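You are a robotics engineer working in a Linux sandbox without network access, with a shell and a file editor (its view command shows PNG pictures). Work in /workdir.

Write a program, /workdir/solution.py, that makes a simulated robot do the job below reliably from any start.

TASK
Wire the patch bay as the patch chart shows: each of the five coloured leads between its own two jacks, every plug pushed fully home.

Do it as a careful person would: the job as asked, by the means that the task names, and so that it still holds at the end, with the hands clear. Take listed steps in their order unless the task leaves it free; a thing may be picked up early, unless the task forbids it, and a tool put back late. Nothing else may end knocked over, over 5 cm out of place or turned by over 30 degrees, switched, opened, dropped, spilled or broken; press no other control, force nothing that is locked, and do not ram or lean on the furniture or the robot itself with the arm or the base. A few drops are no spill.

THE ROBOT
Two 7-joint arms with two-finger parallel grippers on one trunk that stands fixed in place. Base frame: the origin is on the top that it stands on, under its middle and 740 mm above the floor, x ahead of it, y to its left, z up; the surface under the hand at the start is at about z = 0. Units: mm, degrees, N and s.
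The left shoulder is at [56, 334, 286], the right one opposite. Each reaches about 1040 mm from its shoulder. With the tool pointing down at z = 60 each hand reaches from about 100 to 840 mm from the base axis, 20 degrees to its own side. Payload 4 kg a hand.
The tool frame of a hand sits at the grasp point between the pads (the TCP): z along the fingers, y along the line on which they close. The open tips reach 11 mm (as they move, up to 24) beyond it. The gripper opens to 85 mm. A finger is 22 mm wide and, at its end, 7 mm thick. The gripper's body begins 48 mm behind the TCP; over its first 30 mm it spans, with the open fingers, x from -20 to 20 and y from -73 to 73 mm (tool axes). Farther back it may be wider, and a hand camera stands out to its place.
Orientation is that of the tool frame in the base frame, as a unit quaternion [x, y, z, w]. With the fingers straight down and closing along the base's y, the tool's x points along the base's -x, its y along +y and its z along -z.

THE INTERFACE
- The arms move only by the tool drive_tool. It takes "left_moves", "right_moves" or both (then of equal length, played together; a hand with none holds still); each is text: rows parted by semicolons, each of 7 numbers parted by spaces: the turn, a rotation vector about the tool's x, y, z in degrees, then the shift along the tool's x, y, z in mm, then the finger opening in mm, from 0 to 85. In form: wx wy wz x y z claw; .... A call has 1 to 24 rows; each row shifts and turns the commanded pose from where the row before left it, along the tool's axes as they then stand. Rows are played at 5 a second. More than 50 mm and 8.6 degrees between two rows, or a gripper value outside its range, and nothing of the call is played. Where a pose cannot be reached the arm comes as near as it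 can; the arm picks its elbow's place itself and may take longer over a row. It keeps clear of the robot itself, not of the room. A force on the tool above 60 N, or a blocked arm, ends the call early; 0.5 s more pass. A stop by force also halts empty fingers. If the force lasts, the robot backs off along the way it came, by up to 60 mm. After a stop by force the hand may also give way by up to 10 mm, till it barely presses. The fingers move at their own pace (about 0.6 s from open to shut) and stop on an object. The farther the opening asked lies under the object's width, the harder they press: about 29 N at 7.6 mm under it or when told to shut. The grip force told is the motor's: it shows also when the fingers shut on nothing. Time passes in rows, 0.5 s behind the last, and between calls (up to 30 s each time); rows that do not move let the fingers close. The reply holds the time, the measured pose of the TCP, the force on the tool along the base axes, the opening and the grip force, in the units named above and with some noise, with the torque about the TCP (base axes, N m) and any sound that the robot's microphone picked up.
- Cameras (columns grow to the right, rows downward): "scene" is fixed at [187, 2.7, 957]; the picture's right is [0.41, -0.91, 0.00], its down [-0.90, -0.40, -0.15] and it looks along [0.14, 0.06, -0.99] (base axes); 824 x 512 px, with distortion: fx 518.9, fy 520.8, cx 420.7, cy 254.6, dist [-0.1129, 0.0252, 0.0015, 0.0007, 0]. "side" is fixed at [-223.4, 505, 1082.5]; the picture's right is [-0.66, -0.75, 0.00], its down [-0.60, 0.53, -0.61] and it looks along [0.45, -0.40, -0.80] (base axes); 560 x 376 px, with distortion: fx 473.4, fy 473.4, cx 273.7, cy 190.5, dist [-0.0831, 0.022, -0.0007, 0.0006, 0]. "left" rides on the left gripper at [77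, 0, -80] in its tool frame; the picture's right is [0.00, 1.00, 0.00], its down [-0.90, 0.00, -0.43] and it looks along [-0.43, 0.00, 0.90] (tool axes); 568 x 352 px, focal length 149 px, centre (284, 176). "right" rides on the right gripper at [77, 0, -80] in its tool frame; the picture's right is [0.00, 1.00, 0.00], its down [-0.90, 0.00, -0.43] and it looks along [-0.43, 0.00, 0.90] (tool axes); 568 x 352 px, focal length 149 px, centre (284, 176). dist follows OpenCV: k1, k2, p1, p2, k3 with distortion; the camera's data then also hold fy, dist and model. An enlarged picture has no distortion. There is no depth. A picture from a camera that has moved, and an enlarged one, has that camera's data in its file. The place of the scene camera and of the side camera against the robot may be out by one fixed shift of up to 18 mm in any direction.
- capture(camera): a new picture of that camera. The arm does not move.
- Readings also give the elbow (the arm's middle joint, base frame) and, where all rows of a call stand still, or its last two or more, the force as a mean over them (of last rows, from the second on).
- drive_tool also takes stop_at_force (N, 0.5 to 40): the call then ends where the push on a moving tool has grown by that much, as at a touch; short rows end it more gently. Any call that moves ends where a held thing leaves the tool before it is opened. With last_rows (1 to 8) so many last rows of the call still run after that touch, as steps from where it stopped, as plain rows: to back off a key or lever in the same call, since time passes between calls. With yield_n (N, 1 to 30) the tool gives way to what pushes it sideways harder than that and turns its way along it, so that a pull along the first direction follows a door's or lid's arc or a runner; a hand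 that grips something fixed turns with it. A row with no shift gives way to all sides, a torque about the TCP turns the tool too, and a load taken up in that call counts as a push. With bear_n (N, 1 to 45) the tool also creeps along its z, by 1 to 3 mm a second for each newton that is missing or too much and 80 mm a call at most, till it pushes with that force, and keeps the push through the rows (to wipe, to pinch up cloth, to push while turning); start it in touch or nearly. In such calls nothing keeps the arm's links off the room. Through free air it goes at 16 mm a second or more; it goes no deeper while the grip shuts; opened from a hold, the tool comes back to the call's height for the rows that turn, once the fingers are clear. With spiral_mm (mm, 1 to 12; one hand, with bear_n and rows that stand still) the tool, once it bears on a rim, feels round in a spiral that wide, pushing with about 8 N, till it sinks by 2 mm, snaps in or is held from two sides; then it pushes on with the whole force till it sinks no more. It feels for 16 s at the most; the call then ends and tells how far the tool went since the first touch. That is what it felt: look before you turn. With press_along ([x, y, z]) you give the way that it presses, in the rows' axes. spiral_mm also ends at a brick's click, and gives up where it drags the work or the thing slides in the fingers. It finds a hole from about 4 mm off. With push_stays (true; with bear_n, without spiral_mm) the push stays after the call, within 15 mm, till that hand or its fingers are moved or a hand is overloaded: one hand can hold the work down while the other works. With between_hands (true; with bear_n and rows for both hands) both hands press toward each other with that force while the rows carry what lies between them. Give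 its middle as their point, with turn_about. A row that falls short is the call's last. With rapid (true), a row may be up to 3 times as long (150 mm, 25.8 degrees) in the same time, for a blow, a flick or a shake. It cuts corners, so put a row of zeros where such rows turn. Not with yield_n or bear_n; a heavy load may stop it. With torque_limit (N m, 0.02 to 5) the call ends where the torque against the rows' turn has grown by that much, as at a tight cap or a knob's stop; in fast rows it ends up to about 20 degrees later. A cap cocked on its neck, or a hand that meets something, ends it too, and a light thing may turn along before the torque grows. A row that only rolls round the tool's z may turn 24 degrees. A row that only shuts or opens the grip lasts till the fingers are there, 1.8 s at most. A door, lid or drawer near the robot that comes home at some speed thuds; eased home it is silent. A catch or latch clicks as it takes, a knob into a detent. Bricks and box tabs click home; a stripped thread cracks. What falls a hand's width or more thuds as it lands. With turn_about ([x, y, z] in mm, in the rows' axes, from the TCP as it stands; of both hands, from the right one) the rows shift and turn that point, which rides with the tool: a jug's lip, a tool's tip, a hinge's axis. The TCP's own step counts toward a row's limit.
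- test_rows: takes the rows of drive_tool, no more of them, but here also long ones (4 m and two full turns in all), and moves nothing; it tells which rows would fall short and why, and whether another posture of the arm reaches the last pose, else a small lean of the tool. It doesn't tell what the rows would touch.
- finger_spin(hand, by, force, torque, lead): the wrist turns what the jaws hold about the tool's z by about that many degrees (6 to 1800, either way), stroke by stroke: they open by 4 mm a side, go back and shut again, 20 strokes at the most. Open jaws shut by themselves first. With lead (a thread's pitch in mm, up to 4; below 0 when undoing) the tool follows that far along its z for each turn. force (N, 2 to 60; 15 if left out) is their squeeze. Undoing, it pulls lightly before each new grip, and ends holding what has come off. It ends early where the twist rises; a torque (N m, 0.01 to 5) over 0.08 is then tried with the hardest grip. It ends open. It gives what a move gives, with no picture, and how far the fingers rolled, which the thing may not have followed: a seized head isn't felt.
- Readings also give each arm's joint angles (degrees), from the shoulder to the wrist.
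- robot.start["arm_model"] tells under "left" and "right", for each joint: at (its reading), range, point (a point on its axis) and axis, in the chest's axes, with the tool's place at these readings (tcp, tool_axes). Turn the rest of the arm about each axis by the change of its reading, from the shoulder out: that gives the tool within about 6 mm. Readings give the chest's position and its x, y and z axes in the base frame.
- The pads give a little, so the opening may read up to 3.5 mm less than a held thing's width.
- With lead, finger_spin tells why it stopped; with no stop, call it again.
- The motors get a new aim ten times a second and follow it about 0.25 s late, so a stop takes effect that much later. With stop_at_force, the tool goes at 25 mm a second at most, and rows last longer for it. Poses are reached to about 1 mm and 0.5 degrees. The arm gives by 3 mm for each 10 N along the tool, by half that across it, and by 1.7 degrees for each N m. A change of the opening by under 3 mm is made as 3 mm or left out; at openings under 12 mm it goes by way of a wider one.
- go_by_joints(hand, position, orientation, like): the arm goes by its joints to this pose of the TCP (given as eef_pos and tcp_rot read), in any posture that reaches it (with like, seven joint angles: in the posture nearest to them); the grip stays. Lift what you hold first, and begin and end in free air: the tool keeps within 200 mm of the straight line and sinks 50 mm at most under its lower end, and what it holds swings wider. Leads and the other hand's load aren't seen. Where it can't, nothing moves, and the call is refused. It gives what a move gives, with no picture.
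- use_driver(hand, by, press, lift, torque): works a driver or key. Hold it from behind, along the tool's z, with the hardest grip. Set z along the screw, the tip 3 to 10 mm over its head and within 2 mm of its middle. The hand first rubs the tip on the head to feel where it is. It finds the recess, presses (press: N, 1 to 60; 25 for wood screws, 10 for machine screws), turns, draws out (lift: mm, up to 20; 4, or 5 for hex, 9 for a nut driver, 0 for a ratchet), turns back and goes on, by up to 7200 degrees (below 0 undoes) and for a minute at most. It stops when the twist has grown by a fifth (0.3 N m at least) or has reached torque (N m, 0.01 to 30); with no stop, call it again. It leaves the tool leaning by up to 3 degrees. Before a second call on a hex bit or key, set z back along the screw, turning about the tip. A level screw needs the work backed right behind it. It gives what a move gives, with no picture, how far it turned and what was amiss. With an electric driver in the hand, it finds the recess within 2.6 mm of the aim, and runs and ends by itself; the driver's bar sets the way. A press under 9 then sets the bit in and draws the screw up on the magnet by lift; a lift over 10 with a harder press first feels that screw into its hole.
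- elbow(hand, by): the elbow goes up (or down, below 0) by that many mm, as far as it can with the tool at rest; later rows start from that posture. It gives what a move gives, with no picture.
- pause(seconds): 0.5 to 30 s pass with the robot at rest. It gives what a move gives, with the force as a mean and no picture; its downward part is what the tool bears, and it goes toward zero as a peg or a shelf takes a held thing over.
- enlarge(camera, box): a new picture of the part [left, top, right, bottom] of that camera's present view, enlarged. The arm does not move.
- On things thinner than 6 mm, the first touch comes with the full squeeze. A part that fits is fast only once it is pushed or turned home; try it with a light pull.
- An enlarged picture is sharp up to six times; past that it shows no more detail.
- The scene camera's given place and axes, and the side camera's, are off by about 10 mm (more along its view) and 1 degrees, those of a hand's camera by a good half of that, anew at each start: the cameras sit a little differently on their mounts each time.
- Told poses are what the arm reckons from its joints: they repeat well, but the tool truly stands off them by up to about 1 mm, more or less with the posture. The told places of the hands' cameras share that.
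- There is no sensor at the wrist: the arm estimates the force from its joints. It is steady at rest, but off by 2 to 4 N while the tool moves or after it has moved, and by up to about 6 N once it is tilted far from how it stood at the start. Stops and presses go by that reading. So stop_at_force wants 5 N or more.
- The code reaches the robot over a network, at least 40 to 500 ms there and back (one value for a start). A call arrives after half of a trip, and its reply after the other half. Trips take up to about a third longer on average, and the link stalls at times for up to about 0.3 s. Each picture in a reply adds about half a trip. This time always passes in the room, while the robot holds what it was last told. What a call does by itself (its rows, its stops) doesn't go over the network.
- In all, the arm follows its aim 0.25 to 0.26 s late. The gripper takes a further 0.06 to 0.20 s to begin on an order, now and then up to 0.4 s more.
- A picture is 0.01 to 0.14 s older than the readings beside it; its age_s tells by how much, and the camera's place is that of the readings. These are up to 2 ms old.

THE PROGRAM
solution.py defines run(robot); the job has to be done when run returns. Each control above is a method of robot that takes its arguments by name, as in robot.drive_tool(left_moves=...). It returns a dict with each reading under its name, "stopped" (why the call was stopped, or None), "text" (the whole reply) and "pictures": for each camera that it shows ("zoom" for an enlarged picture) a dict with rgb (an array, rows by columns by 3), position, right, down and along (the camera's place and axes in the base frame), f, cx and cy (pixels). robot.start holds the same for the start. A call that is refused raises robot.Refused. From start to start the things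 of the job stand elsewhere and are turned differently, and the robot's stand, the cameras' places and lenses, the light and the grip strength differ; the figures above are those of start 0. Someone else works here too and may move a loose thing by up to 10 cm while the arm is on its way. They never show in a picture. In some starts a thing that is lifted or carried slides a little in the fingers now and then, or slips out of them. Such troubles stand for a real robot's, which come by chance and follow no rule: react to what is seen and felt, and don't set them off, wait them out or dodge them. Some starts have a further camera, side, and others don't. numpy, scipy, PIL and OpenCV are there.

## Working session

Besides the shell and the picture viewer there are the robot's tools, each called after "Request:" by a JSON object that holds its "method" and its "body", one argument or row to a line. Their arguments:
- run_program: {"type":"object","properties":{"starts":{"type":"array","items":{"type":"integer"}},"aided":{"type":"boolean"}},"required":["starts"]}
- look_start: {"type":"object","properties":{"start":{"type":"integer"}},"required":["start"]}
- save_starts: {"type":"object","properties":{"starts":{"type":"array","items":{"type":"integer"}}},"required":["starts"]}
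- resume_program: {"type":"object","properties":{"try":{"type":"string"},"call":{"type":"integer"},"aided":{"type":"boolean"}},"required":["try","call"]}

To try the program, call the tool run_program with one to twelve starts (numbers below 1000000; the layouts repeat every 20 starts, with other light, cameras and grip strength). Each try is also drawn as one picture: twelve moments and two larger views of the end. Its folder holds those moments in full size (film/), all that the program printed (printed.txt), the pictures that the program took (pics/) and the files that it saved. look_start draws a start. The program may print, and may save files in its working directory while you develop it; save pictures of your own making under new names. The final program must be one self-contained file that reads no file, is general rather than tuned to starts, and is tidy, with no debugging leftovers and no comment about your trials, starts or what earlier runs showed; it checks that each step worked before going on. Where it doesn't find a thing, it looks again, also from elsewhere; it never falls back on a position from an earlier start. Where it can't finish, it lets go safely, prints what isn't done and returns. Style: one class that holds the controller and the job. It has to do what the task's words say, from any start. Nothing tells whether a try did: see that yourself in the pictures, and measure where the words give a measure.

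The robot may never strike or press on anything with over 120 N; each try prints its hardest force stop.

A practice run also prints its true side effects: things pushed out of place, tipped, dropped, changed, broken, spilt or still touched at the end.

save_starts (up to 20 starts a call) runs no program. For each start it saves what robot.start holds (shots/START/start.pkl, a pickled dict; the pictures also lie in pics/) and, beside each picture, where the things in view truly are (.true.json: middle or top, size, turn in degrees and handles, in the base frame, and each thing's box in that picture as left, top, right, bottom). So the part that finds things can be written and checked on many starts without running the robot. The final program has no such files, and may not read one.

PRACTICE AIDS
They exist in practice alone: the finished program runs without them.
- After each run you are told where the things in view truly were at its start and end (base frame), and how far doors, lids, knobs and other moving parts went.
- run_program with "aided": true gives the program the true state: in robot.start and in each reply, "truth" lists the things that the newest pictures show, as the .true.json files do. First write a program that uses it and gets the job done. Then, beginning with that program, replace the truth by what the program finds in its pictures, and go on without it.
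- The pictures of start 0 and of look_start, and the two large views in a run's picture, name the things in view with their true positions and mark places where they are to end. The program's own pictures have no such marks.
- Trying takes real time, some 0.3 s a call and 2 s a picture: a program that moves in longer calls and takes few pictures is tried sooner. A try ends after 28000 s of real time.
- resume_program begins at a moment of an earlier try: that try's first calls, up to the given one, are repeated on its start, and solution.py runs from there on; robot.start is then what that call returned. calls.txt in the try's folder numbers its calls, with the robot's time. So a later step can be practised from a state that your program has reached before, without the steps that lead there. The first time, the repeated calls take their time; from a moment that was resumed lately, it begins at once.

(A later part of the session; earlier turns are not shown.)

```bash
cd /workdir; cat src/f_plan.py
```

```text
    # ------------------------------------------------------------ grasps

    @staticmethod
    def grasp_stance(plug, hold, roll=0.0):
        """The stances that take plugs in a hold, rolled about the plug's axis from right above it."""
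        way, held = pin_way(plug), hold_way(hold)
        across, roll = np.cross(UP, level(plug[..., 3])), np.radians(roll)[..., None]
        down = np.cos(roll) * np.cross(across, way) + np.sin(roll) * across
        held_down = unit(np.array([-held[2], 0, held[0]]))
        axes = (np.stack([np.broadcast_to(way, down.shape), down, np.cross(way, down)], -1)
                @ np.array([held, held_down, np.cross(held, held_down)]))
        return stance_of(plug[..., :3] - axes @ held_point(hold), axes)

    def grasps(self, hand, plug, angle, margin=2.0):
        """The grasps of a plug at an angle that have room, each as deep as the things round it allow."""
        tips = np.array([[x, y, PAD_END] for x in (-PAD_HALF, PAD_HALF) for y in (-GAP / 2 - 7, GAP / 2 + 7)])
        others = [other for plugs in self.loose.values() for other in plugs if np.linalg.norm(other[:3] - plug[:3]) > 10]
        rolls, found = np.arange(-180.0, 180.0, 4.0), {}
        for depth in np.arange(3.0, 8.1, 0.5):
            hold = hold_for(angle, depth)
            stances = self.grasp_stance(plug, hold, rolls)
            axes = axes_of(stances)
            corners = stances[:, None, :3] + tips @ axes.transpose(0, 2, 1)
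            fits = np.flatnonzero(np.all(corners[..., 2] > self.floor_under(corners) + 0.7, 1)
                                  & (axes[:, 2, 2] < -0.3) & (np.abs(stances[:, 4]) < 45))
            rooms = self.hand_clearance(hand, stances[fits, :3], axes[fits])
            balls = stances[fits, None, :3] + HAND_BALLS[:, :3] @ axes[fits].transpose(0, 2, 1)
            crowds = np.full(len(fits), 20.0)
            for other in others:
                apart = to_segment(balls, *plug_points(other, (BOOT_END, PIN_TIP - 5))) - HAND_BALLS[:, 3]
                crowds = np.minimum(crowds, apart.min(1) - BARREL_RADIUS)
            costs = (1.5 * ramp(rooms, 8, 0) + 2 * ramp(crowds, 3, -5) + max(6 - depth, 0) / 2 - depth / 50
                     + np.abs(stances[fits, 4]) / 30 + self.loop_cost(stances[fits]) + 2.5 * self.setback_cost(stances[fits]))
            for k, room, crowd, cost in zip(fits, rooms, crowds, costs):
                if room > margin and crowd > -4 and (k not in found or cost < found[k]["cost"]):
                    found[k] = {"stance": stances[k], "hold": hold, "roll": rolls[k], "cost": cost}
        return sorted(found.values(), key=lambda grasp: grasp["cost"])

    def best_grasps(self, hand, plug, angle, count):
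        """A few reachable grasps that differ plainly in their roll, each with the route down to it."""
        kept = []
        for grasp in self.reachable(hand, self.grasps(hand, plug, angle)):
            if len(kept) < count and all(abs(wrap(grasp["roll"] - other["roll"])) > 20 for other in kept):
                route = self.approach(hand, grasp["stance"])
                kept += [dict(grasp, route=route)] if route else []
        return kept

    def approach(self, hand, stance):
        """The stances from the two for a last look at a plug down to its grasp; None if there is no room."""
        for rise in (0.0, 30.0, 60.0):
            looks = side_steps(shifted(drawn_back(stance, 95 + rise), rise * UP), 50.0)
            route = [*looks, backed(stance, 40 + rise), stance]
            if self.route_clearance(hand, looks) > 8 and self.route_clearance(hand, route) >= 0:
                return route
        return None

    def cord_entry(self, plug):
        """Where in the bay's frame a plug's cord, run on straight, first comes near its edge; and whether it goes under."""
        cord = self.in_bay(plug_points(plug, np.arange(BOOT_END, -170.0, -5.0)))[:, :2]
        edge = np.clip(cord, -BAY_HALF, BAY_HALF)
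        gaps = np.linalg.norm(cord - edge, axis=1)
        return edge[np.argmin(gaps + 0.3 * np.arange(len(cord)))], gaps.min() < 3

    def picks(self, hand, plugs):
        """Options that take one of a lead's plugs from where it rests.

        A cord that runs under the bay may be round a foot, and then comes free only by its outer end.
        """
        entries = [self.cord_entry(plug) for plug in plugs]
        outermost = max((abs(entry[0]) for entry, _ in entries), default=0.0)
        return [{"plug": plug, "grasp": grasp, "route": [*grasp["route"], shifted(grasp["stance"], 120 * UP)],
                 "cost": cost + grasp["cost"] + 5 * (under and abs(entry[0]) < outermost > BAY_HALF[0] - 25)}
                for (plug, (entry, under)), (angle, cost) in product(zip(plugs, entries), GRASP_ANGLES)
                for grasp in self.best_grasps(hand, plug, angle, 4)]

    @staticmethod
    def catch_route(stance, far):
        """The stances from the two for a look at a hanging plug, from so far, to the one that takes it."""
        return [*side_steps(drawn_back(stance, far), 80.0), drawn_back(stance, 50), stance]

    def catch_ways(self, plug, planned):
        """Options that take a hanging plug much as in a planned stance; the pads right what they meet askew."""
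        options = []
        for turn, (angle, _), most in product((0, -20, 20, -40, 40), CATCH_ANGLES, (8, 20, 45)):
            x, y, z = pin_way(plug) @ turned(planned[3] + turn)
            slant, lean = np.degrees([np.arcsin(x), np.arctan2(y, -z)])
            hold, taken = hold_for(angle, CATCH_DEPTH), np.clip(lean, -most, most)
            stance = stance_with(held_point(hold), plug[:3], planned[3] + turn, slant - angle, taken)
            cost = abs(angle + planned[5]) / 5 + abs(turn) / 30 + abs(taken) / 40 + ((lean - taken) / 18) ** 2
            if abs(lean - taken) < 25 and abs(lean) > most - 25:
                options.append({"route": self.catch_route(stance, 100), "hold": hold, "cost": cost})
        return options

    # ------------------------------------------------------------ ways for a held plug

    def insertions(self, hand, jack, hold, margin=0.0):
        """The ways to stand a held plug in a jack that leave the hand room: its stance at home, and a cost."""
        tip, home = held_point(hold, PIN_TIP), self.on_bay(JACKS[jack]) - UP * PIN_LENGTH
        headings = np.arange(0.0, 360.0, 15.0)
        stances = np.array([stance_with(tip, home, self.bay[2] + heading, -hold[3], hold[4]) for heading in headings])
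        rooms = self.hand_clearance(hand, stances[:, :3], axes_of(stances))
        costs = (2 * ramp(rooms, 7, 0) + 3 * ramp(np.abs(wrap(stances[:, 3] - OWN_SIDE[hand])), 45, 150)
                 + self.loop_cost(stances) + self.setback_cost(stances))
        for other in self.seated:
            x, y, _ = np.moveaxis((JACKS[other] - JACKS[jack]) @ turned(headings), -1, 0)
            costs += 3 * ramp(np.abs(y), 26, 14) * ramp(x, 85, 45) * (x > 0)      # over the cord of a neighbour
        costs += 4 * any(to_segment(self.on_bay(JACKS[jack]), *plug_points(other, (BOOT_END, PIN_TIP))) < 18
                         for plugs in self.loose.values() for other in plugs)
        return [{"jack": jack, "hold": hold, "stance": stance, "cost": cost}
                for stance, cost, room in zip(stances, costs, rooms) if room >= margin]

    def homes(self, hand, colour, hold, margin=0.0, extra=0.0):
        """The insertions of a held plug in its lead's jacks that the arm can reach, with their cost as the second."""
        ways = []
        for jack, twin in (self.wiring[colour], self.wiring[colour][::-1]):
            self.seated[twin] = colour
            costs = {way["stance"][3]: way["cost"] for way in self.insertions(hand, jack, hold, margin)}
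            del self.seated[twin]
            ways += [dict(way, beside_twin=costs.get(way["stance"][3], np.inf))
                     for way in self.insertions(hand, jack, hold, margin)]
        return [dict(way, **{price: way[price] + way["strain"] + extra for price in ("cost", "beside_twin")})
                for way in self.reachable(hand, ways)]

    def catch_homes(self, hand, colour):
        """The same for a plug that is yet to be caught, at the usual angle or a steeper one."""
        return [way for angle, cost in CATCH_ANGLES[:2]
                for way in self.homes(hand, colour, hold_for(angle, CATCH_DEPTH), 2.0, cost)]

    @staticmethod
    def over(home):
        """The stance in which a plug is held right over the jack that it is home in at this one."""
        return shifted(home, UP * (PIN_LENGTH + HOVER))

    @staticmethod
    def windings(stance, heading):
        """A stance once for each sensible way of turning to it from a heading."""
        turns = [turn for turn in wrap(stance[3] - heading) + np.array([-360, 0, 360]) if abs(turn) < 240]
        return [np.r_[stance[:3], heading + turn, stance[4:]] for turn in turns]

    @staticmethod
    def hanger(spot, heading, slant, hold):
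        """The stance in which a held plug's twin hangs at a spot."""
        return np.r_[spot + turned(heading) @ (HANG + HANG_PER_TILT * (slant + hold[3])), heading, 0.0, slant]

    def onward(self, stance, home):
        """The stances that take a held plug from one to over its jack, keeping its height, and then home."""
        return [raised(self.over(home), stance[2]), home]

    def pairings(self, first, homes):
        """Ways for one hand to seat its plug while the other, leaning away on its own side, waits with the twin.

        Each has for both hands a stance to begin from and an insertion.
        """
        second, side, found = other_than(first), 1 if first == "right" else -1, []
        for way, heading in product(homes[first], side * np.arange(15.0, 181.0, 27.5)):
            home, apart = way["stance"], level(heading) - level(way["stance"][3])
            rest = [(then["beside_twin"] + abs(wrap(then["stance"][3] - heading)) / 90, then)
                    for then in homes[second] if then["jack"] != way["jack"] and then["beside_twin"] < np.inf]
            if rest and np.linalg.norm(apart) > 1.5 and side * apart[1] > 0.5:
                cost, then = min(rest, key=lambda pair: pair[0])
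                spot, hold = self.on_bay(JACKS[way["jack"]]) * [1, 1, 0] + WAIT_AWAY * level(heading), then["hold"]
                last = np.r_[then["stance"][:3], heading + wrap(then["stance"][3] - heading), then["stance"][4:]]
                found += [{"first": first, "ways": {first: way, second: dict(then, stance=last)},
                           "begins": {first: raised(self.over(home), height + 20),
                                      second: stance_with(held_point(hold), spot + height * UP, heading, -min(hold[3], 45))},
                           "cost": way["cost"] + cost + (2 - side * apart[1]) / 2} for height in (165.0, 205.0, 245.0)]
        return found

    def showings(self, hand, colour, hold):
        """Options that hold a lead up so that the other hand can catch its free plug and each can go to its jack.

        If this hand's hold doesn't do for a jack, it has to let go and catch its plug anew.
        """
        other, pairs, options = other_than(hand), [], []
        anew = [dict(way, cost=way["cost"] + 5, beside_twin=np.inf, anew=True) for way in self.catch_homes(hand, colour)]
        homes = {hand: anew + (self.homes(hand, colour, hold) if firm(hold) else []), other: self.catch_homes(other, colour)}
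        for pair in self.pairings(hand, homes) + self.pairings(other, homes):
            begin, stance = pair["begins"][hand], pair["begins"][other]
            spot = stance[:3] + axes_of(stance) @ held_point(pair["ways"][other]["hold"])
            cost = (pair["cost"] + (pair["first"] == other) + 2 * self.setback_cost(stance[None])[0]
                    + sum(ramp(to_segment(stance[:3] - 65 * UP, *loop), 70, 20)
                          + ramp(to_segment(begin[:3] - 65 * UP, *loop), 70, 20) / 2 for loop in self.loops()))
            pairs.append(dict(pair, spot=spot, stance=stance, cost=cost))
        for who in HANDS:
            pairs = [dict(pair, cost=pair["cost"] + pair["strain"] / 2)
                     for pair in self.reachable(who, pairs, lambda pair: pair["begins"][who])]
        for pair, (turn, slant, cost) in product(sorted(pairs, key=lambda pair: pair["cost"])[:500], HANGERS):
            begin, way = pair["begins"][hand], pair["ways"][hand]
            options.append(dict(pair, cost=pair["cost"] + cost, route=[
                self.hanger(pair["spot"], begin[3] + turn, slant, hold), begin,
                *([] if "anew" in way else self.onward(begin, way["stance"]))]))
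        return [dict(option, cost=option["cost"] + option["strain"] / 2)
                for option in self.reachable(hand, options, lambda option: option["route"][0])]

    def catches(self, hand, colour, showing):
        """Options that look at the plug which the other hand lets hang, take it and can go on to its jack."""
        planned, meant, options = showing["stance"][3], showing["ways"][hand], []
        price = "cost" if hand == showing["first"] else "beside_twin"
        homes = [way for way in self.homes(hand, colour, meant["hold"], 2.0)
                 if way["jack"] == meant["jack"] and way[price] < meant[price] + 1.5]
        for turn in (0, -20, 20, -40, 40):
            stance = stance_with(held_point(meant["hold"]), showing["spot"], planned + turn, -meant["hold"][3])
            cost = abs(turn) / 20 + self.setback_cost(stance[None])[0]
            options += [{"route": self.catch_route(stance, 150), "later": self.onward(stance, home),
                         "cost": cost + way[price] + abs(home[3] - stance[3]) / 60}
                        for way in homes for home in self.windings(way["stance"], planned)]
        return options

    def rehearse(self, hand, colour):
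        """Whether both hands could do their parts if this one had picked up the lead."""
        active, self.active = self.active, other_than(hand)
        showing = self.choose(hand, self.showings(hand, colour, hold_for(50.0)))
        self.active = hand
        catch = showing and self.choose(other_than(hand), self.catches(other_than(hand), colour, showing))
        self.active = active
        return bool(catch)

    def wiring_order(self):
        """The order of the leads in which those before leave the hands the most room for each.

        Each step is rated by the stances at its jacks, and those of the best order are then rehearsed.
        """
        def steps_of(order):
            return [(colour, frozenset(order[:count])) for count, colour in enumerate(order)]

        def suppose(done):
            self.seated = {jack: colour for colour in done for jack in self.wiring[colour]}

        costs, rehearsed = {}, set()
        for colour, done in {step for order in permutations(self.wiring) for step in steps_of(order)}:
            suppose(done)
            homes = {hand: self.catch_homes(hand, colour) for hand in HANDS}
            pairs = self.pairings("left", homes) + self.pairings("right", homes)
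            costs[colour, done] = min((pair["cost"] for pair in pairs), default=20.0) ** 1.5
        for _ in range(25):
            order = min(permutations(self.wiring), key=lambda order: sum(map(costs.get, steps_of(order))))
            doubts = [step for step in steps_of(order) if step not in rehearsed]
            if not doubts:
                break
            colour, done = step = max(doubts, key=costs.get)
            suppose(done)
            costs[step] += 10 * sum(not self.rehearse(hand, colour) for hand in HANDS) ** 2
            rehearsed.add(step)
        suppose(())
        self.last_costs = costs
        return order
```

```bash
cd /workdir; sed -n 1,260p src/g_job.py
```

```text
    # ------------------------------------------------------------ handling

    def holds_plug(self, hand):
        return 9.0 < self.readings[hand + "_opening"] < 17.0

    def sight(self, plan, colour):
        """Looks at a plan's plug from close by; its pose, or None if it isn't there."""
        hand, where = plan["hand"], plan["plug"][:3]
        pictures = self.begin(plan) and self.take_pair(hand, plan["route"][:2], where, 65.0)
        if not pictures:
            return None
        self.look_for_bay(hand)
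        near = [each for each, plugs in self.loose.items() if any(np.linalg.norm(plug[:3] - where) < 70 for plug in plugs)]
        self.note_plugs(pictures, near)
        plug = min(self.loose[colour], key=lambda plug: np.linalg.norm(plug[:3] - where), default=None)
        return plug if plug is not None and np.linalg.norm(plug[:3] - where) < 30 else None

    def take(self, plan, plug):
        """Grasps a plug from where the hand has looked at it, much as planned; the hold, or None with the hand empty."""
        hand, route = plan["hand"], plan["route"]
        options = []
        for grasp in self.grasps(hand, plug, plan["grasp"]["hold"][3], margin=0.0):
            change = wrap(grasp["stance"][3:] - route[3][3:])
            if np.linalg.norm(change) < 25:
                stance = np.r_[grasp["stance"][:3], route[3][3:] + change]
                options.append({"route": [backed(stance, far) for far in (np.linalg.norm(route[2] - route[3]), 18, 0)],
                                "hold": grasp["hold"], "cost": grasp["cost"] + np.linalg.norm(change) / 40})
        grasp = self.playable(hand, options)
        if not grasp:
            return None
        if self.move(hand, grasp["route"][:2], step=30.0):
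            self.move(hand, grasp["route"][2:], step=5.0, stop_at_force=10)
            if np.linalg.norm(self.tool(hand)[0] - grasp["route"][2][:3]) < 5.5:
                self.set_fingers(hand, 0.0)
                if self.holds_plug(hand):
                    return grasp["hold"]
        self.let_go(hand)
        return None

    def sight_hanging(self, hand, colour, route, near, reach, least):
        """Looks for a hanging plug from the first two stances of a route; its pose, or None."""
        pictures = self.take_pair(hand, route[:2], near + [[0, 0, 30], [0, 0, -50]], reach)
        return self.find_hanging(pictures, colour, near, reach, least) if pictures else None

    def catch(self, hand, colour, showing, options):
        """Grasps the plug that hangs from the other hand; the hold, or None with the hand empty."""
        self.active = hand
        plan = self.choose(hand, options)
        self.set_fingers(hand, WIDE_GAP)
        if not (plan and self.begin(plan)):
            return None
        self.ask("pause", seconds=5)
        plug = self.sight_hanging(hand, colour, plan["route"], showing["spot"], 90.0, 1.25)
        for _ in range(4):
            way = plug is not None and self.playable(hand, self.catch_ways(plug, showing["stance"]))
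            if not way:
                break
            before, plug = plug, self.sight_hanging(hand, colour, way["route"], plug[:3], 30.0, 1.45)
            if plug is not None and np.linalg.norm(plug[:3] - before[:3]) < 12:
                route = [shifted(stance, plug[:3] - before[:3]) for stance in way["route"][2:]]
                if self.move(hand, route, step=12.0):
                    self.set_fingers(hand, 0.0)
                    if self.holds_plug(hand):
                        return way["hold"]
                    self.set_fingers(hand, WIDE_GAP)
                self.move(hand, route[:1], step=12.0)
                self.ask("pause", seconds=6)
        self.play(hand, [plan["route"][1:2]], [0])
        return None

    def let_go(self, hand):
        """Opens the fingers and draws the hand back along them, out of any cord, and up."""
        self.set_fingers(hand, GAP)
        here = self.stance(hand)
        backs = [shifted(drawn_back(here, far), 12 * UP) for far in (150, 110, 70, 35, 0)]
        if not self.play(hand, [[back, raised(back, SAFE_Z)] for back in backs], range(0, 10, 2), step=25.0):
            self.move(hand, [raised(self.stance(hand), SAFE_Z)], step=25.0)

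    def draw_up(self, hand, heights, force):
        """Slowly raises the hand, as nearly straight and as high as the arm can; False if a pull stops it."""
        here = self.stance(hand)
        inward = unit((self.models[hand]["points"][1] - here[:3]) * [1, 1, 0])
        routes, costs = [], []
        for height, far, slant in product(heights, (0, 70, 140, -70), (here[5], 0.0, -45.0)):
            top = raised(shifted(here, far * inward), height)
            routes.append([raised(here, 110), np.r_[top[:4], 0.0, slant]])
            costs.append((heights[0] - height) / 50 + abs(far) / 70 + abs(slant - here[5]) / 100)
        return self.play(hand, routes, costs, stop_at_force=force) or not self.readings["stopped"]

    def draw_to(self, hand, places, heading):
        """Draws a held lead to the first of these places that the hand can get to, its pin toward a heading if it can.

        False if a pull stops it.
        """
        here, routes, costs = self.stance(hand, heading), [], []
        for (rank, place), share, slant in product(enumerate(places), (0.0, 0.5, 1.0), (here[5], 0.0, -35.0)):
            turn = share * (here[3] - heading)
            routes.append([np.r_[place, heading + turn, 0.0, slant]])
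            costs.append(rank + abs(turn) / 60 + abs(slant - here[5]) / 70)
        return self.play(hand, routes, costs, stop_at_force=6) or not self.readings["stopped"]

    def tug_along(self, hand, start, heading, rise):
        """Draws a lead out along a ray for as long as it gives; whether it came all the way.

        The tugs are short, with slack between them, so that a cord that has hooked itself can't tip the bay.
        """
        way, drawn = pin_way(np.r_[start, heading, rise]), []
        nearest = max(np.linalg.norm(self.tool(hand)[0] - start), 75.0)
        self.draw_to(hand, [start + (nearest + more) * way for more in (0, 25, 55)], heading)
        while len(drawn) < 3 or drawn[-1] > drawn[-3] + 12:
            if self.draw_to(hand, [start + far * way for far in (370, 330, 290)], heading) or not self.holds_plug(hand):
                return True
            drawn.append((self.tool(hand)[0] - start) @ way)
            self.move(hand, [shifted(self.stance(hand), 30 * way)], step=5.0, stop_at_force=16)
            self.move(hand, [shifted(self.stance(hand), -45 * way)], step=10.0)
        return False

    def work_free(self, hand, plug):
        """Works the cord of a held plug, which lay in this pose, out from under the bay; whether it came free.

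        Steep pulls in line with the bay's middle raise its edge without dragging it. Where those
        gain nothing, it pulls more from the side that unwinds the cord from a foot.
        """
        entry, _ = self.cord_entry(plug)
        aside = np.sign(wrap(heading_of(entry) - heading_of(self.in_bay(plug[:3])[:2] - entry)))
        self.move(hand, [shifted(self.stance(hand), -12 * UP)], step=5.0)
        for turn, rise in TUGS:
            heading = self.bay[2] + heading_of(entry) + aside * turn
            if self.tug_along(hand, self.on_bay(np.r_[entry, -BAY_TOP]) + 25 * level(heading), heading, rise):
                return self.holds_plug(hand)
        return False

    def lift(self, hand, plug):
        """Draws up a lead whose held plug lay in this pose; whether it hangs free."""
        return ((self.draw_up(hand, (330.0, 280.0), 6) or self.work_free(hand, plug))
                and self.draw_up(hand, (480.0, 420.0, 360.0), 10) and self.holds_plug(hand))

    def put_back(self, hand, grasp):
        """Lowers a lead that won't come up to where it was grasped, and lets go of it."""
        if self.holds_plug(hand):
            ends = [raised(grasp, height) for height in (grasp[2] + 10, 80, 120)]
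            self.play(hand, [[raised(end, 150), end] for end in ends], range(0, 6, 2), stop_at_force=10)
        self.let_go(hand)

    def lay_down(self, hand):
        """Lowers a held lead to the desk, where plugs have lain before, and lets go of it."""
        here = self.stance(hand)
        ends = [np.r_[spot, 35.0, here[3] + turn, 0, 0] for spot in self.desk[:20] for turn in (0, -60, 60)]
        others = [plug[:3] for plugs in self.loose.values() for plug in plugs]
        costs = [np.linalg.norm(end - here) / 200 + 3 * ramp(self.room_distance(end[:3]), 90, 30)
                 + 3 * any(np.linalg.norm(end[:3] - other) < 90 for other in others) for end in ends]
        self.play(hand, [[raised(here, 420), raised(end, 420), end] for end in ends], costs, step=25.0)
        self.let_go(hand)

    def stand_over(self, hand, jack, hold):
        """The route that stands a held plug over a jack and takes it home; None if there is no room.

        If the arm can't play one from its posture, it changes that first.
        """
        here, ways = self.stance(hand), self.insertions(hand, jack, hold)
        way = self.playable(hand, [
            {"route": [raised(self.over(home), here[2]), self.over(home), home],
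             "cost": way["cost"] + abs(home[3] - here[3]) / 45}
            for way in ways for home in self.windings(way["stance"], here[3])])
        if way:
            return way["route"]
        plan = self.choose(hand, [dict(way, route=[self.over(way["stance"]), way["stance"]]) for way in ways])
        return [plan["route"][0], *plan["route"]] if plan and self.begin(plan) else None

    def line_up(self, hand, jack, grasped):
        """Stands the held plug over a jack, as both measure; the stance in which it will be home, or None."""
        route = self.stand_over(hand, jack, grasped) if firm(grasped) else None
        for _ in range(4):
            if not (route and self.move(hand, route[:2], step=30.0) and self.holds_plug(hand)):
                break
            hold = self.measure_hold(hand, grasped)
            if hold is None and self.move(hand, [shifted(self.stance(hand), 30 * UP)]):
                hold = self.measure_hold(hand, grasped)
            if hold is None or not firm(hold):
                break
            picture = self.photograph(hand, self.on_bay(JACKS[jack]), 85.0)
            if not (self.track_bay(picture, least=0.2) or self.look_for_bay(hand)):
                break
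            route = self.stand_over(hand, jack, hold)
            miss = route and route[1] - self.stance(hand)
            if route and np.linalg.norm(miss[:2]) < 25 and np.linalg.norm(miss[3:]) < 9:
                return shifted(route[2], self.jack_places(picture)[jack] - self.on_bay(JACKS[jack]))
        return None

    def sweep_to(self, hand, home, heading):
        """Brings the pin down beside its jack and low across it, to push the cords that lie there out of its way."""
        high, low = shifted(self.over(home), 30 * UP), shifted(home, UP * (PIN_LENGTH + 3))
        routes = [[shifted(high, before * level(heading)), shifted(low, before * level(heading)),
                   shifted(low, -beyond * level(heading)), low] for before, beyond in ((23, 23), (23, 12), (16, 16), (16, 5))]
        self.move(hand, [high], step=25.0)
        self.play(hand, routes, range(0, 8, 2), step=5.0, stop_at_force=12)

    def enter(self, hand, home, offsets):
        """Feels for the jack's mouth at these offsets; the stance for home once the pin is in, or None.

        It gives up where the pin is stopped above the bay's top.
        """
        for offset in offsets:
            aim = shifted(home, turned(home[3]) @ np.r_[offset, 0])
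            if not self.move(hand, [shifted(aim, UP * (PIN_LENGTH + 5))], step=25.0) or not self.holds_plug(hand):
                return None
            self.move(hand, [shifted(aim, UP * (PIN_LENGTH - 12))], step=2.5, stop_at_force=10)
            tip = self.stance(hand)[2] - aim[2] - PIN_LENGTH
            self.last_tips.append(tip)
            if tip < -7:
                return aim
            if tip > 3.5:
                return None
            self.move(hand, [shifted(self.stance(hand, home[3]), 8 * UP)])
        return None

    def push_home(self, hand, home):
        """Pushes the pin down its jack and eases off; whether the plug was heard to snap home."""
        self.heard.discard("snap")
        goal = shifted(home, -4 * UP)
        for _ in range(3):
            self.move(hand, [goal], step=3.0, stop_at_force=40)
            push = self.readings[hand + "_contact_force"][2]
            if "snap" in self.heard or self.readings["stopped"] or push > 32:
                break
            goal = shifted(self.stance(hand), -3 * UP)
        self.last_push = (self.stance(hand)[2] - home[2], push, bool(self.readings["stopped"]))
        self.move(hand, [shifted(self.stance(hand), UP * 0.18 * max(push, 0))])
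        return "snap" in self.heard

    def plug_in(self, hand, colour, jack, hold, anchor):
        """Puts a held plug, whose twin is at the anchor, into a jack; whether it went home."""
        self.anchor = anchor
        outward = self.bay[2] + 90 * np.sign(JACKS[jack, 1])
        for count, (offsets, sweep) in enumerate(TRIES):
            home = self.line_up(hand, jack, hold)
            if home is None:
                break
            if sweep is not None:
                self.sweep_to(hand, home, outward + sweep)
            aim = self.enter(hand, home, offsets)
            if aim is not None and self.push_home(hand, aim):
                self.seated[jack] = colour
                break
            self.setbacks += [home] * (count % 2)
            self.move(hand, [raised(self.stance(hand), self.over(home)[2])], step=15.0)
        self.anchor = None
        return jack in self.seated

    def hand_over(self, hand, hold):
        """Raises a hand until the lead can hang from it once the other hand lets go."""
        self.active = hand
        plug, heading = self.tool(other_than(hand))[0], self.stance(hand)[3]
        tops = [self.hanger(plug - slack * UP, heading, slant, hold) for slack in (50, 100, 150) for slant in (-45.0, -10.0)]
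        self.play(hand, [[top] for top in tops], range(0, 12, 2), step=30.0)

    def hold_both(self, colour, hold):
        """Has the free hand catch the twin of the active hand's plug; the pairing that they stand ready for, or None."""
        hand, other = self.active, other_than(self.active)
```

```bash
cd /workdir; sed -n 260,480p src/g_job.py; cat src/z_dev.py
```

```text
        hand, other = self.active, other_than(self.active)
        for count in range(9):
            self.take_turn(hand)
            showing = self.holds_plug(hand) and self.choose(hand, self.showings(hand, colour, hold))
            if not showing:
                break
            options = self.catches(other, colour, showing)
            trial = self.choose(other, options)
            shown = trial and trial["cost"] < 6.5 + count and self.begin(showing) and self.holds_plug(hand)
            caught = self.catch(other, colour, showing, options) if shown else None
            if caught is not None:
                self.play(other, [[raised(showing["stance"], self.stance(other)[2] + 25)]], [0], step=30.0)
                self.active = hand
                ready = self.play(hand, [showing["route"][1:2]], [0], step=30.0)
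                self.active = other
                if ready:
                    self.play(other, [[showing["stance"]]], [0], step=30.0)
                    return dict(showing, holds={hand: hold, other: caught})
                self.let_go(other)
            self.setbacks.append(showing["stance"])
        self.take_turn(hand)
        return None

    def seat_first(self, colour, hold):
        """Seats one plug of the lead that the active hand holds up, catching anew a plug that won't go in.

        The hand that holds the lead afterwards is the active one; gives its hold.
        """
        for _ in range(4):
            pair = self.hold_both(colour, hold)
            if not pair:
                break
            first = self.active = pair["first"]
            second, hold = other_than(first), pair["holds"][first]
            way = pair["ways"][first]
            done = "anew" not in way and self.plug_in(first, colour, way["jack"], hold, self.tool(second)[0])
            if done or self.holds_plug(second):
                hold = pair["holds"][second]
                if not done:
                    self.hand_over(second, hold)
                self.active = first
                self.let_go(first)
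                self.take_turn(second)
            if done:
                break
        return hold

    def best_pick(self, plugs):
        """The cheapest plan of either hand to take one of these plugs, with that hand ready; or None."""
        hand, other = self.active, other_than(self.active)
        plan = self.choose(hand, self.picks(hand, plugs))
        if not plan or plan["cost"] > 2.5:
            options = self.picks(other, plugs)
            better = self.choose(other, options)
            if better and (not plan or better["cost"] < plan["cost"] - 1):
                self.take_turn(other)
                plan = self.choose(other, options)
        if plan and self.openings[self.active] != GAP:
            self.set_fingers(self.active, GAP)
        return plan

    def take_loose(self, colour, variety):
        """Finds a lead on the desk and lifts it by one of its plugs; the hold, or None."""
        self.search_desk([colour], 12, 1, variety)
        if len(self.loose[colour]) == 1:
            self.survey(self.loose[colour][0], variety)
        plan = self.best_pick(self.loose[colour])
        if not plan:
            self.loose[colour] = []
            return None
        plug = self.sight(plan, colour)
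        hold = None if plug is None else self.take(plan, plug)
        if hold is not None and self.lift(self.active, plug):
            return hold
        if hold is not None:
            self.put_back(self.active, plan["route"][3])
        self.setbacks.append(plan["route"][3])
        self.survey(plan["plug"], variety)
        return None

    def take_seated(self, jack):
        """Pulls a plug out of its jack; the hold, or None."""
        colour = self.seated.pop(jack)
        plan = self.best_pick([self.seated_plug(jack)])
        if plan and self.begin(plan):
            self.look_for_bay(self.active)
            hold = self.take(plan, self.seated_plug(jack))
            if hold is not None:
                self.move(self.active, [shifted(self.stance(self.active), (PIN_LENGTH + 15) * UP)], step=8.0)
                if self.holds_plug(self.active):
                    self.heard.discard("pop")
                    self.proud.pop(jack, None)
                    return hold
                self.let_go(self.active)
            self.setbacks.append(plan["route"][3])
        self.seated[jack] = colour
        self.inspect()
        return None

    def wire(self, colour, variety):
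        """One try at getting a lead into its jacks; a lead that is partly in is pulled and plugged anew."""
        taken = sorted(set(self.wiring[colour]) & set(self.seated), key=lambda jack: jack not in self.proud)
        hold = self.take_seated(taken[0]) if taken else self.take_loose(colour, variety)
        if hold is None:
            return
        self.loose[colour] = []
        if len(taken) == 1:
            self.draw_up(self.active, (480.0, 420.0, 360.0), 10)
        if len(taken) < 2:
            hold = self.seat_first(colour, hold)
        hand, jacks = self.active, self.open_jacks(colour)
        if len(jacks) == 2 and self.holds_plug(hand):
            self.lay_down(hand)
            return
        if len(jacks) == 1 and self.holds_plug(hand):
            twin = self.seated_plug(sum(self.wiring[colour]) - jacks[0])
            if not self.plug_in(hand, colour, jacks[0], hold, twin[:3]):
                self.play(hand, [[shifted(self.stance(hand), -drop * UP)] for drop in (70, 45, 20)], range(3), stop_at_force=7)
        self.let_go(hand)
        if self.is_wired(colour):
            self.setbacks = []

    def is_wired(self, colour):
        return all(jack in self.seated and jack not in self.proud for jack in self.wiring[colour])

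    # ------------------------------------------------------------ the job

    def find_things(self):
        """Finds the bay and the chart from afar, with the hands drawn aside if need be; whether they show."""
        pictures = self.robot.start["pictures"]
        for _ in range(4):
            found = [self.find_bay(picture, (380, 0), (280, 620)) for picture in pictures.values()]
            best, share, _ = max(found, key=lambda each: each[1])
            if share > 0.7:
                self.bay = np.median([bay for bay, share, _ in found if share > 0.7 and np.abs(bay - best).max() < 60], 0)
                self.chart, _ = self.find_chart(list(pictures.values()))
                return True
            for hand, side in zip(HANDS, (1, -1)):
                self.move(hand, [shifted(self.stance(hand), [-30.0, 60.0 * side, 40.0])])
            pictures = {name: self.ask("capture", camera=name)["pictures"][name] for name in pictures}
        return False

    def read_wiring(self):
        """Reads the chart from close by, from another side if it doesn't read plainly."""
        hand = self.active
        for turn in (0, 30, -30, 15, -15):
            middle = self.on_chart(self.chart[None], np.zeros((1, 2)))[0, 0]
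            options = self.views_of(hand, middle, 300.0, (25.0, 45.0))
            for option in options:
                option["cost"] = abs(wrap(option["route"][0][3] - self.chart[2] - 90 - turn)) / 20
            plan = self.choose(hand, [option for option in options if option["cost"] < 3])
            if plan and self.begin(plan):
                picture = self.photograph(hand, middle, 190.0)
                chart, plainness = self.find_chart([picture])
                if plainness > 0.75:
                    self.chart = chart
                    self.wiring = self.read_chart(picture)
                    if self.wiring:
                        return True
        return False

    def get_bearings(self):
        """Finds the bay, sets the hands' cameras right and reads the chart; whether the work can begin."""
        if not self.find_things():
            return False
        for hand in 2 * HANDS:
            if hand not in self.mounts:
                self.take_turn(hand)
                self.calibrate(hand)
        for hand in reversed(self.mounts) if len(self.mounts) == 2 else ():
            self.take_turn(hand)
            if self.read_wiring():
                return True
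        return False

    def inspect(self):
        """Looks at the bay from several sides and notes the plugs that have left their jacks or stand proud."""
        hand, seen_from, views = self.active, [], []
        self.take_turn(hand)
        for _ in range(7):
            if len(views) < 4 and self.fresh_view(hand, self.views_of(hand, self.on_bay(20 * UP), 330.0, (35.0,)), seen_from):
                self.tag = "inspect"
                picture = self.photograph(hand, self.on_bay(JACKS + 20 * UP), 30.0)
                if self.track_bay(picture, least=0.2) or self.look_for_bay(hand):
                    views.append((picture, self.jack_places(picture)))
        allowed = 2.5 if "pop" in self.heard else 4.0
        self.heard.discard("pop")
        for jack in list(self.seated) if views else ():
            rise, plainness = self.rise_of(views, jack)
            self.proud.pop(jack, None)
            if plainness < 0.22:
                del self.seated[jack]
            elif rise > allowed:
                self.proud[jack] = rise

    def run(self):
        if not self.get_bearings():
            print("Not done: the bay or the chart could not be made out.")
            return
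        self.search_desk(self.wiring, 4, 2)
        order = self.wiring_order()
        for lap in range(4):
            for colour, count in product(order, range(3)):
                if not self.is_wired(colour):
                    self.wire(colour, variety=2.0 * (lap + count > 1))
                    if "pop" in self.heard:
                        self.inspect()
            self.inspect()
            if all(map(self.is_wired, order)):
                break
        self.park(self.active)
        for colour in order:
            if not self.is_wired(colour):
                print(f"Not done: the {colour} lead is not home in both of its jacks.")


import pickle, time, functools, traceback
np.set_printoptions(precision=1, suppress=True, linewidth=200)
MAX_PLACES = 10


class Proxy:
    def __init__(self, robot):
        self._r = robot; self.start = robot.start; self.Refused = robot.Refused; self.n = 0; self.zooms = 0; self.truth = None; self.t = 0
    def __getattr__(self, name):
        def call(**kw):
            try: r = getattr(self._r, name)(**kw)
            except self.Refused as e:
                print("    !! refused after call", self.n, name, str(e)[:400], {k: np.round(v, 2).tolist() for k, v in kw.items() if k in ("position", "like")}); raise
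            self.n += 1
            self.t = r.get("t", self.t); self.truth = r.get("truth", self.truth)
            if name == "enlarge": self.zooms += 1
            if r.get("stopped") and "stop_at_force" not in kw: print("    !! call", self.n, r["stopped"])
            if "heard" in r["text"] and "snap" not in r["text"]: print("    !! call", self.n, r["text"][r["text"].index("heard"):][:60])
            return r
        return call


class Dev(PatchBayJob):
    pics = []
    places = 0
    STATE = "openings parked active casts print_map mounts bay chart wiring seated loose desk setbacks proud".split()
    def say(self, *a): print(f"[{self.robot.n} t{self.robot.t:.0f} r{time.time()-self.t0:.0f}]", *a, flush=True)
    def true_plugs(self, colour):
        return [t for t in self.robot.truth or [] if t["name"] == colour + " plug"]
    def photograph(self, hand, points, radius):
        p = super().photograph(hand, points, radius)
        self.pics.append(dict(p, rgb=None, zoom=self.robot.zooms, call=self.robot.n, hand=hand, tool=self.tool(hand), truth=self.robot.truth, bay=self.bay.copy(), tag=getattr(self, "tag", None)))
        self.tag = None
        return p
    def calibrate(self, hand):
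        ok = super().calibrate(hand); self.say("calib", hand, ok, "res", np.round(np.max(getattr(self, "last_quality", 0)), 2), np.round(self.mounts.get(hand, 0), 2).tolist(), self.bay); return ok
    def survey(self, target, *a, **k):
        ok = super().survey(target, *a, **k)
        self.say("survey", self.active, self.in_bay(target[:3])[:2].round(), "" if ok else "SURVEY FAILED", " ".join(k[0] + str(np.r_[self.in_bay(p[:3]) + UP * BAY_TOP, wrap(p[3] - self.bay[2]), p[4]].round().astype(int).tolist()).replace(" ", "") for k, v in self.loose.items() for p in v)); return ok
    def wire(self, colour, variety=0.0):
        self.states[self.robot.n] = pickle.dumps({k: getattr(self, k) for k in self.STATE})
        self.places += 1
        if self.places > MAX_PLACES: raise RuntimeError("dev cap")
        self.colour = colour; self.say("WIRE", colour); super().wire(colour, variety)
    def best_pick(self, plugs):
        plan = super().best_pick(plugs)
        if plan: self.say(" pick", plan["hand"], "cost %.1f" % plan["cost"], "angle", plan["grasp"]["hold"][3], "roll", plan["grasp"]["roll"], "head %.0f" % wrap(plan["route"][3][3] - self.bay[2]), "swing" * (plan["swing"] is not None))
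        else: self.say(" NO PICK", plugs)
        return plan
    def begin(self, plan):
        r = super().begin(plan)
        if "spot" in plan: self.say(" show", plan["hand"], "first", plan["first"], {h[0]: (w["jack"], round(wrap(w["stance"][3] - self.bay[2])), int(w["hold"][3]), "anew" * ("anew" in w)) for h, w in plan["ways"].items()}, "cost %.1f" % plan["cost"], "heads %.0f/%.0f" % (wrap(plan["route"][0][3] - self.bay[2]), wrap(plan["stance"][3] - self.bay[2])), "z %.0f slant %.0f" % (plan["spot"][2], plan["route"][0][5]), "swing" * (plan["swing"] is not None), "" if r else "FAILED")
        elif not r: self.say("  BEGIN FAILED", plan["hand"], plan["swing"] is not None, self.stance(plan["hand"]), plan["route"][0], self.readings["stopped"])
        return r
    def park(self, hand):
        super().park(hand)
        if hand not in self.parked: self.say("  PARK FAILED", hand, self.stance(hand), self.readings[hand + "_joint angles"])
    def lift(self, hand, plug):
        r = super().lift(hand, plug)
        if not r or self.tool(hand)[0][2] < 400: self.say("  LIFT", r, self.stance(hand), self.readings["stopped"], self.readings[hand + "_contact_force"], self.readings[hand + "_opening"])
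        return r
    def work_free(self, hand, plug):
        n = self.robot.n; r = super().work_free(hand, plug); self.say("  WORK FREE", r, self.cord_entry(plug), "calls", self.robot.n - n, self.in_bay(self.tool(hand)[0])); return r
    def find_hanging(self, pictures, colour, near, reach, least):
        r = super().find_hanging(pictures, colour, near, reach, least); p, fit, edges, every = self.last_hang; tr = ""
        for q in self.pics[-2:]: q["tag"] = ("hang", colour, near, reach)
        for t in self.true_plugs(colour):
            d = plug_points(p, (10,))[0] - t["centre"]
            if t["centre"][2] < 400: tr = ("true tilt", t.get("tilt"), "err", d @ turned(self.stance(self.active)[3]))
        self.say("  hang", "NONE" * (r is None), "off", (p[:3] - near) @ turned(self.stance(self.active)[3]), "tilt %.0f fit %.2f edges %.2f" % (p[4] + 90, fit, edges), np.round(every, 2).tolist(), *tr); return r
    def catch(self, hand, *a):
        r = super().catch(hand, *a)
        if r is None: self.say("  CATCH FAILED", self.trail[-5:])
        else: self.say("  caught angle", r[3], "head %.0f" % wrap(self.stance(hand)[3] - self.bay[2]), self.stance(hand)[4:])
        return r
    def hand_over(self, hand, low): self.say("  HAND OVER"); super().hand_over(hand, low)
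    def take_seated(self, jack): self.say("  PULL", jack); return super().take_seated(jack)
    def sight(self, plan, colour):
        r = super().sight(plan, colour)
        if r is None: self.say("  NOT SIGHTED", self.loose[colour], self.readings["stopped"])
        return r
    def take(self, plan, plug):
        g = super().take(plan, plug)
        if g is None: self.say("  TAKE FAILED", self.trail[-5:], plug)
        return g
    def drive(self, hand, rows, **guard):
        r = super().drive(hand, rows, **guard); self.trail = getattr(self, "trail", [])[-8:] + [(self.robot.n, round(self.readings[hand + "_opening"]), round(self.readings[hand + "_eef_pos"][2]), "stop" * (not r))]; return r
    def rise_of(self, views, jack):
        r = super().rise_of(views, jack); self.rises.append("%d:%.0f/%.2f" % (jack, *r)); return r
    def inspect(self):
        self.rises = []; old = set(self.seated); super().inspect(); self.say("inspect", " ".join(self.rises), "STRUCK" * bool(old - set(self.seated)), old - set(self.seated) or "", self.proud or "")
    def measure_hold(self, hand, hold):
        self.tag = ("hold", self.colour, hold); r = super().measure_hold(hand, hold); h = self.last_hold[0]
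        place, axes = self.tool(hand); tr = ""
        for t in self.true_plugs(self.colour):
            c = (np.array(t["centre"]) - place) @ axes
            if np.linalg.norm(c) < 60: tr = ("true", t.get("tilt"), "dcentre", held_point(h, 10) - c)
        self.hold_text = (h - hold, "%.2f" % self.last_hold[2], "tilt %.1f" % np.degrees(np.arccos(-(axes @ hold_way(h))[2])), *tr)
        if r is None or self.last_hold[2] < 1.15 or abs(h[3] - hold[3]) > 10: self.say("  HOLD", "NONE" * (r is None), *self.hold_text)
        return r
    def line_up(self, hand, jack, hold):
        r = super().line_up(hand, jack, hold); self.line_text = (jack, self.bay, np.round(self.last_quality, 2).tolist(), *getattr(self, "hold_text", ()))
        if r is None: self.say("  LINE UP FAILED", *self.line_text, self.readings[hand + "_opening"])
        return r
    def enter(self, hand, home, offsets):
        self.last_tips = []; r = super().enter(hand, home, offsets)
        if r is None: self.tag = "stuck"; self.photograph(hand, home[:3] - 25 * UP, 45.0)
        if r is None or np.abs(r - home).max() > 0: self.say("  ENTER", "MISSED" if r is None else ((r - home)[:3] @ turned(home[3]))[:2], np.array(self.last_tips), *self.line_text)
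        return r
    def push_home(self, hand, home):
        r = super().push_home(hand, home)
        if not r: self.tag = "stuck"; self.photograph(hand, home[:3] - 25 * UP, 45.0)
        self.say("  push" if r else "  PUSH FAILED", np.array(self.last_push), *getattr(self, "line_text", ())[:1], "head %.0f" % wrap(home[3] - self.bay[2]), *getattr(self, "hold_text", ())); return r
    def wiring_order(self):
        r = super().wiring_order(); self.say("order", " ".join("%s%.1f" % (c[0], self.last_costs[c, frozenset(r[:k])] ** (2 / 3)) for k, c in enumerate(r))); return r
    def lay_down(self, hand): super().lay_down(hand); self.say("  LAID DOWN", self.in_bay(self.tool(hand)[0]))
    def look_for_bay(self, hand):
        old = self.bay.copy(); r = super().look_for_bay(hand)
        if np.abs(self.bay - old).max() > 4: self.say("  BAY", r, self.bay - old, "%.2f" % self.last_quality)
        return r


def resumed(robot, name, call):
    J = Dev.__new__(Dev); P = Proxy(robot); now = robot.start
    P.start = pickle.load(open(f"/workdir/runs/{name}/log.pkl", "rb")).get("start") or pickle.load(open(f"/workdir/shots/{name.split('start')[1]}/start.pkl", "rb"))
    J.__init__(P); J.readings = now; P.n = call; J.t0 = time.time(); J.pics = []; J.states = {}
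    states = pickle.load(open(f"/workdir/runs/{name}/log.pkl", "rb"))["states"]
    for k, v in pickle.loads(states[max(c for c in states if c <= call)]).items(): setattr(J, k, v)
    return J


def finish(J, todo):
    try:
        todo()
    except Exception:
        print(traceback.format_exc()[-900:] if "dev cap" not in traceback.format_exc() else "DEV CAP")
    pickle.dump({"pics": J.pics, "states": J.states, "start": J.robot.start}, open("log.pkl", "wb"))
    J.say("END seated", len(J.seated), "places", J.places)


def run(robot):
    J = Dev(Proxy(robot)); J.t0 = time.time(); J.pics = []; J.states = {}
    finish(J, J.run)
```

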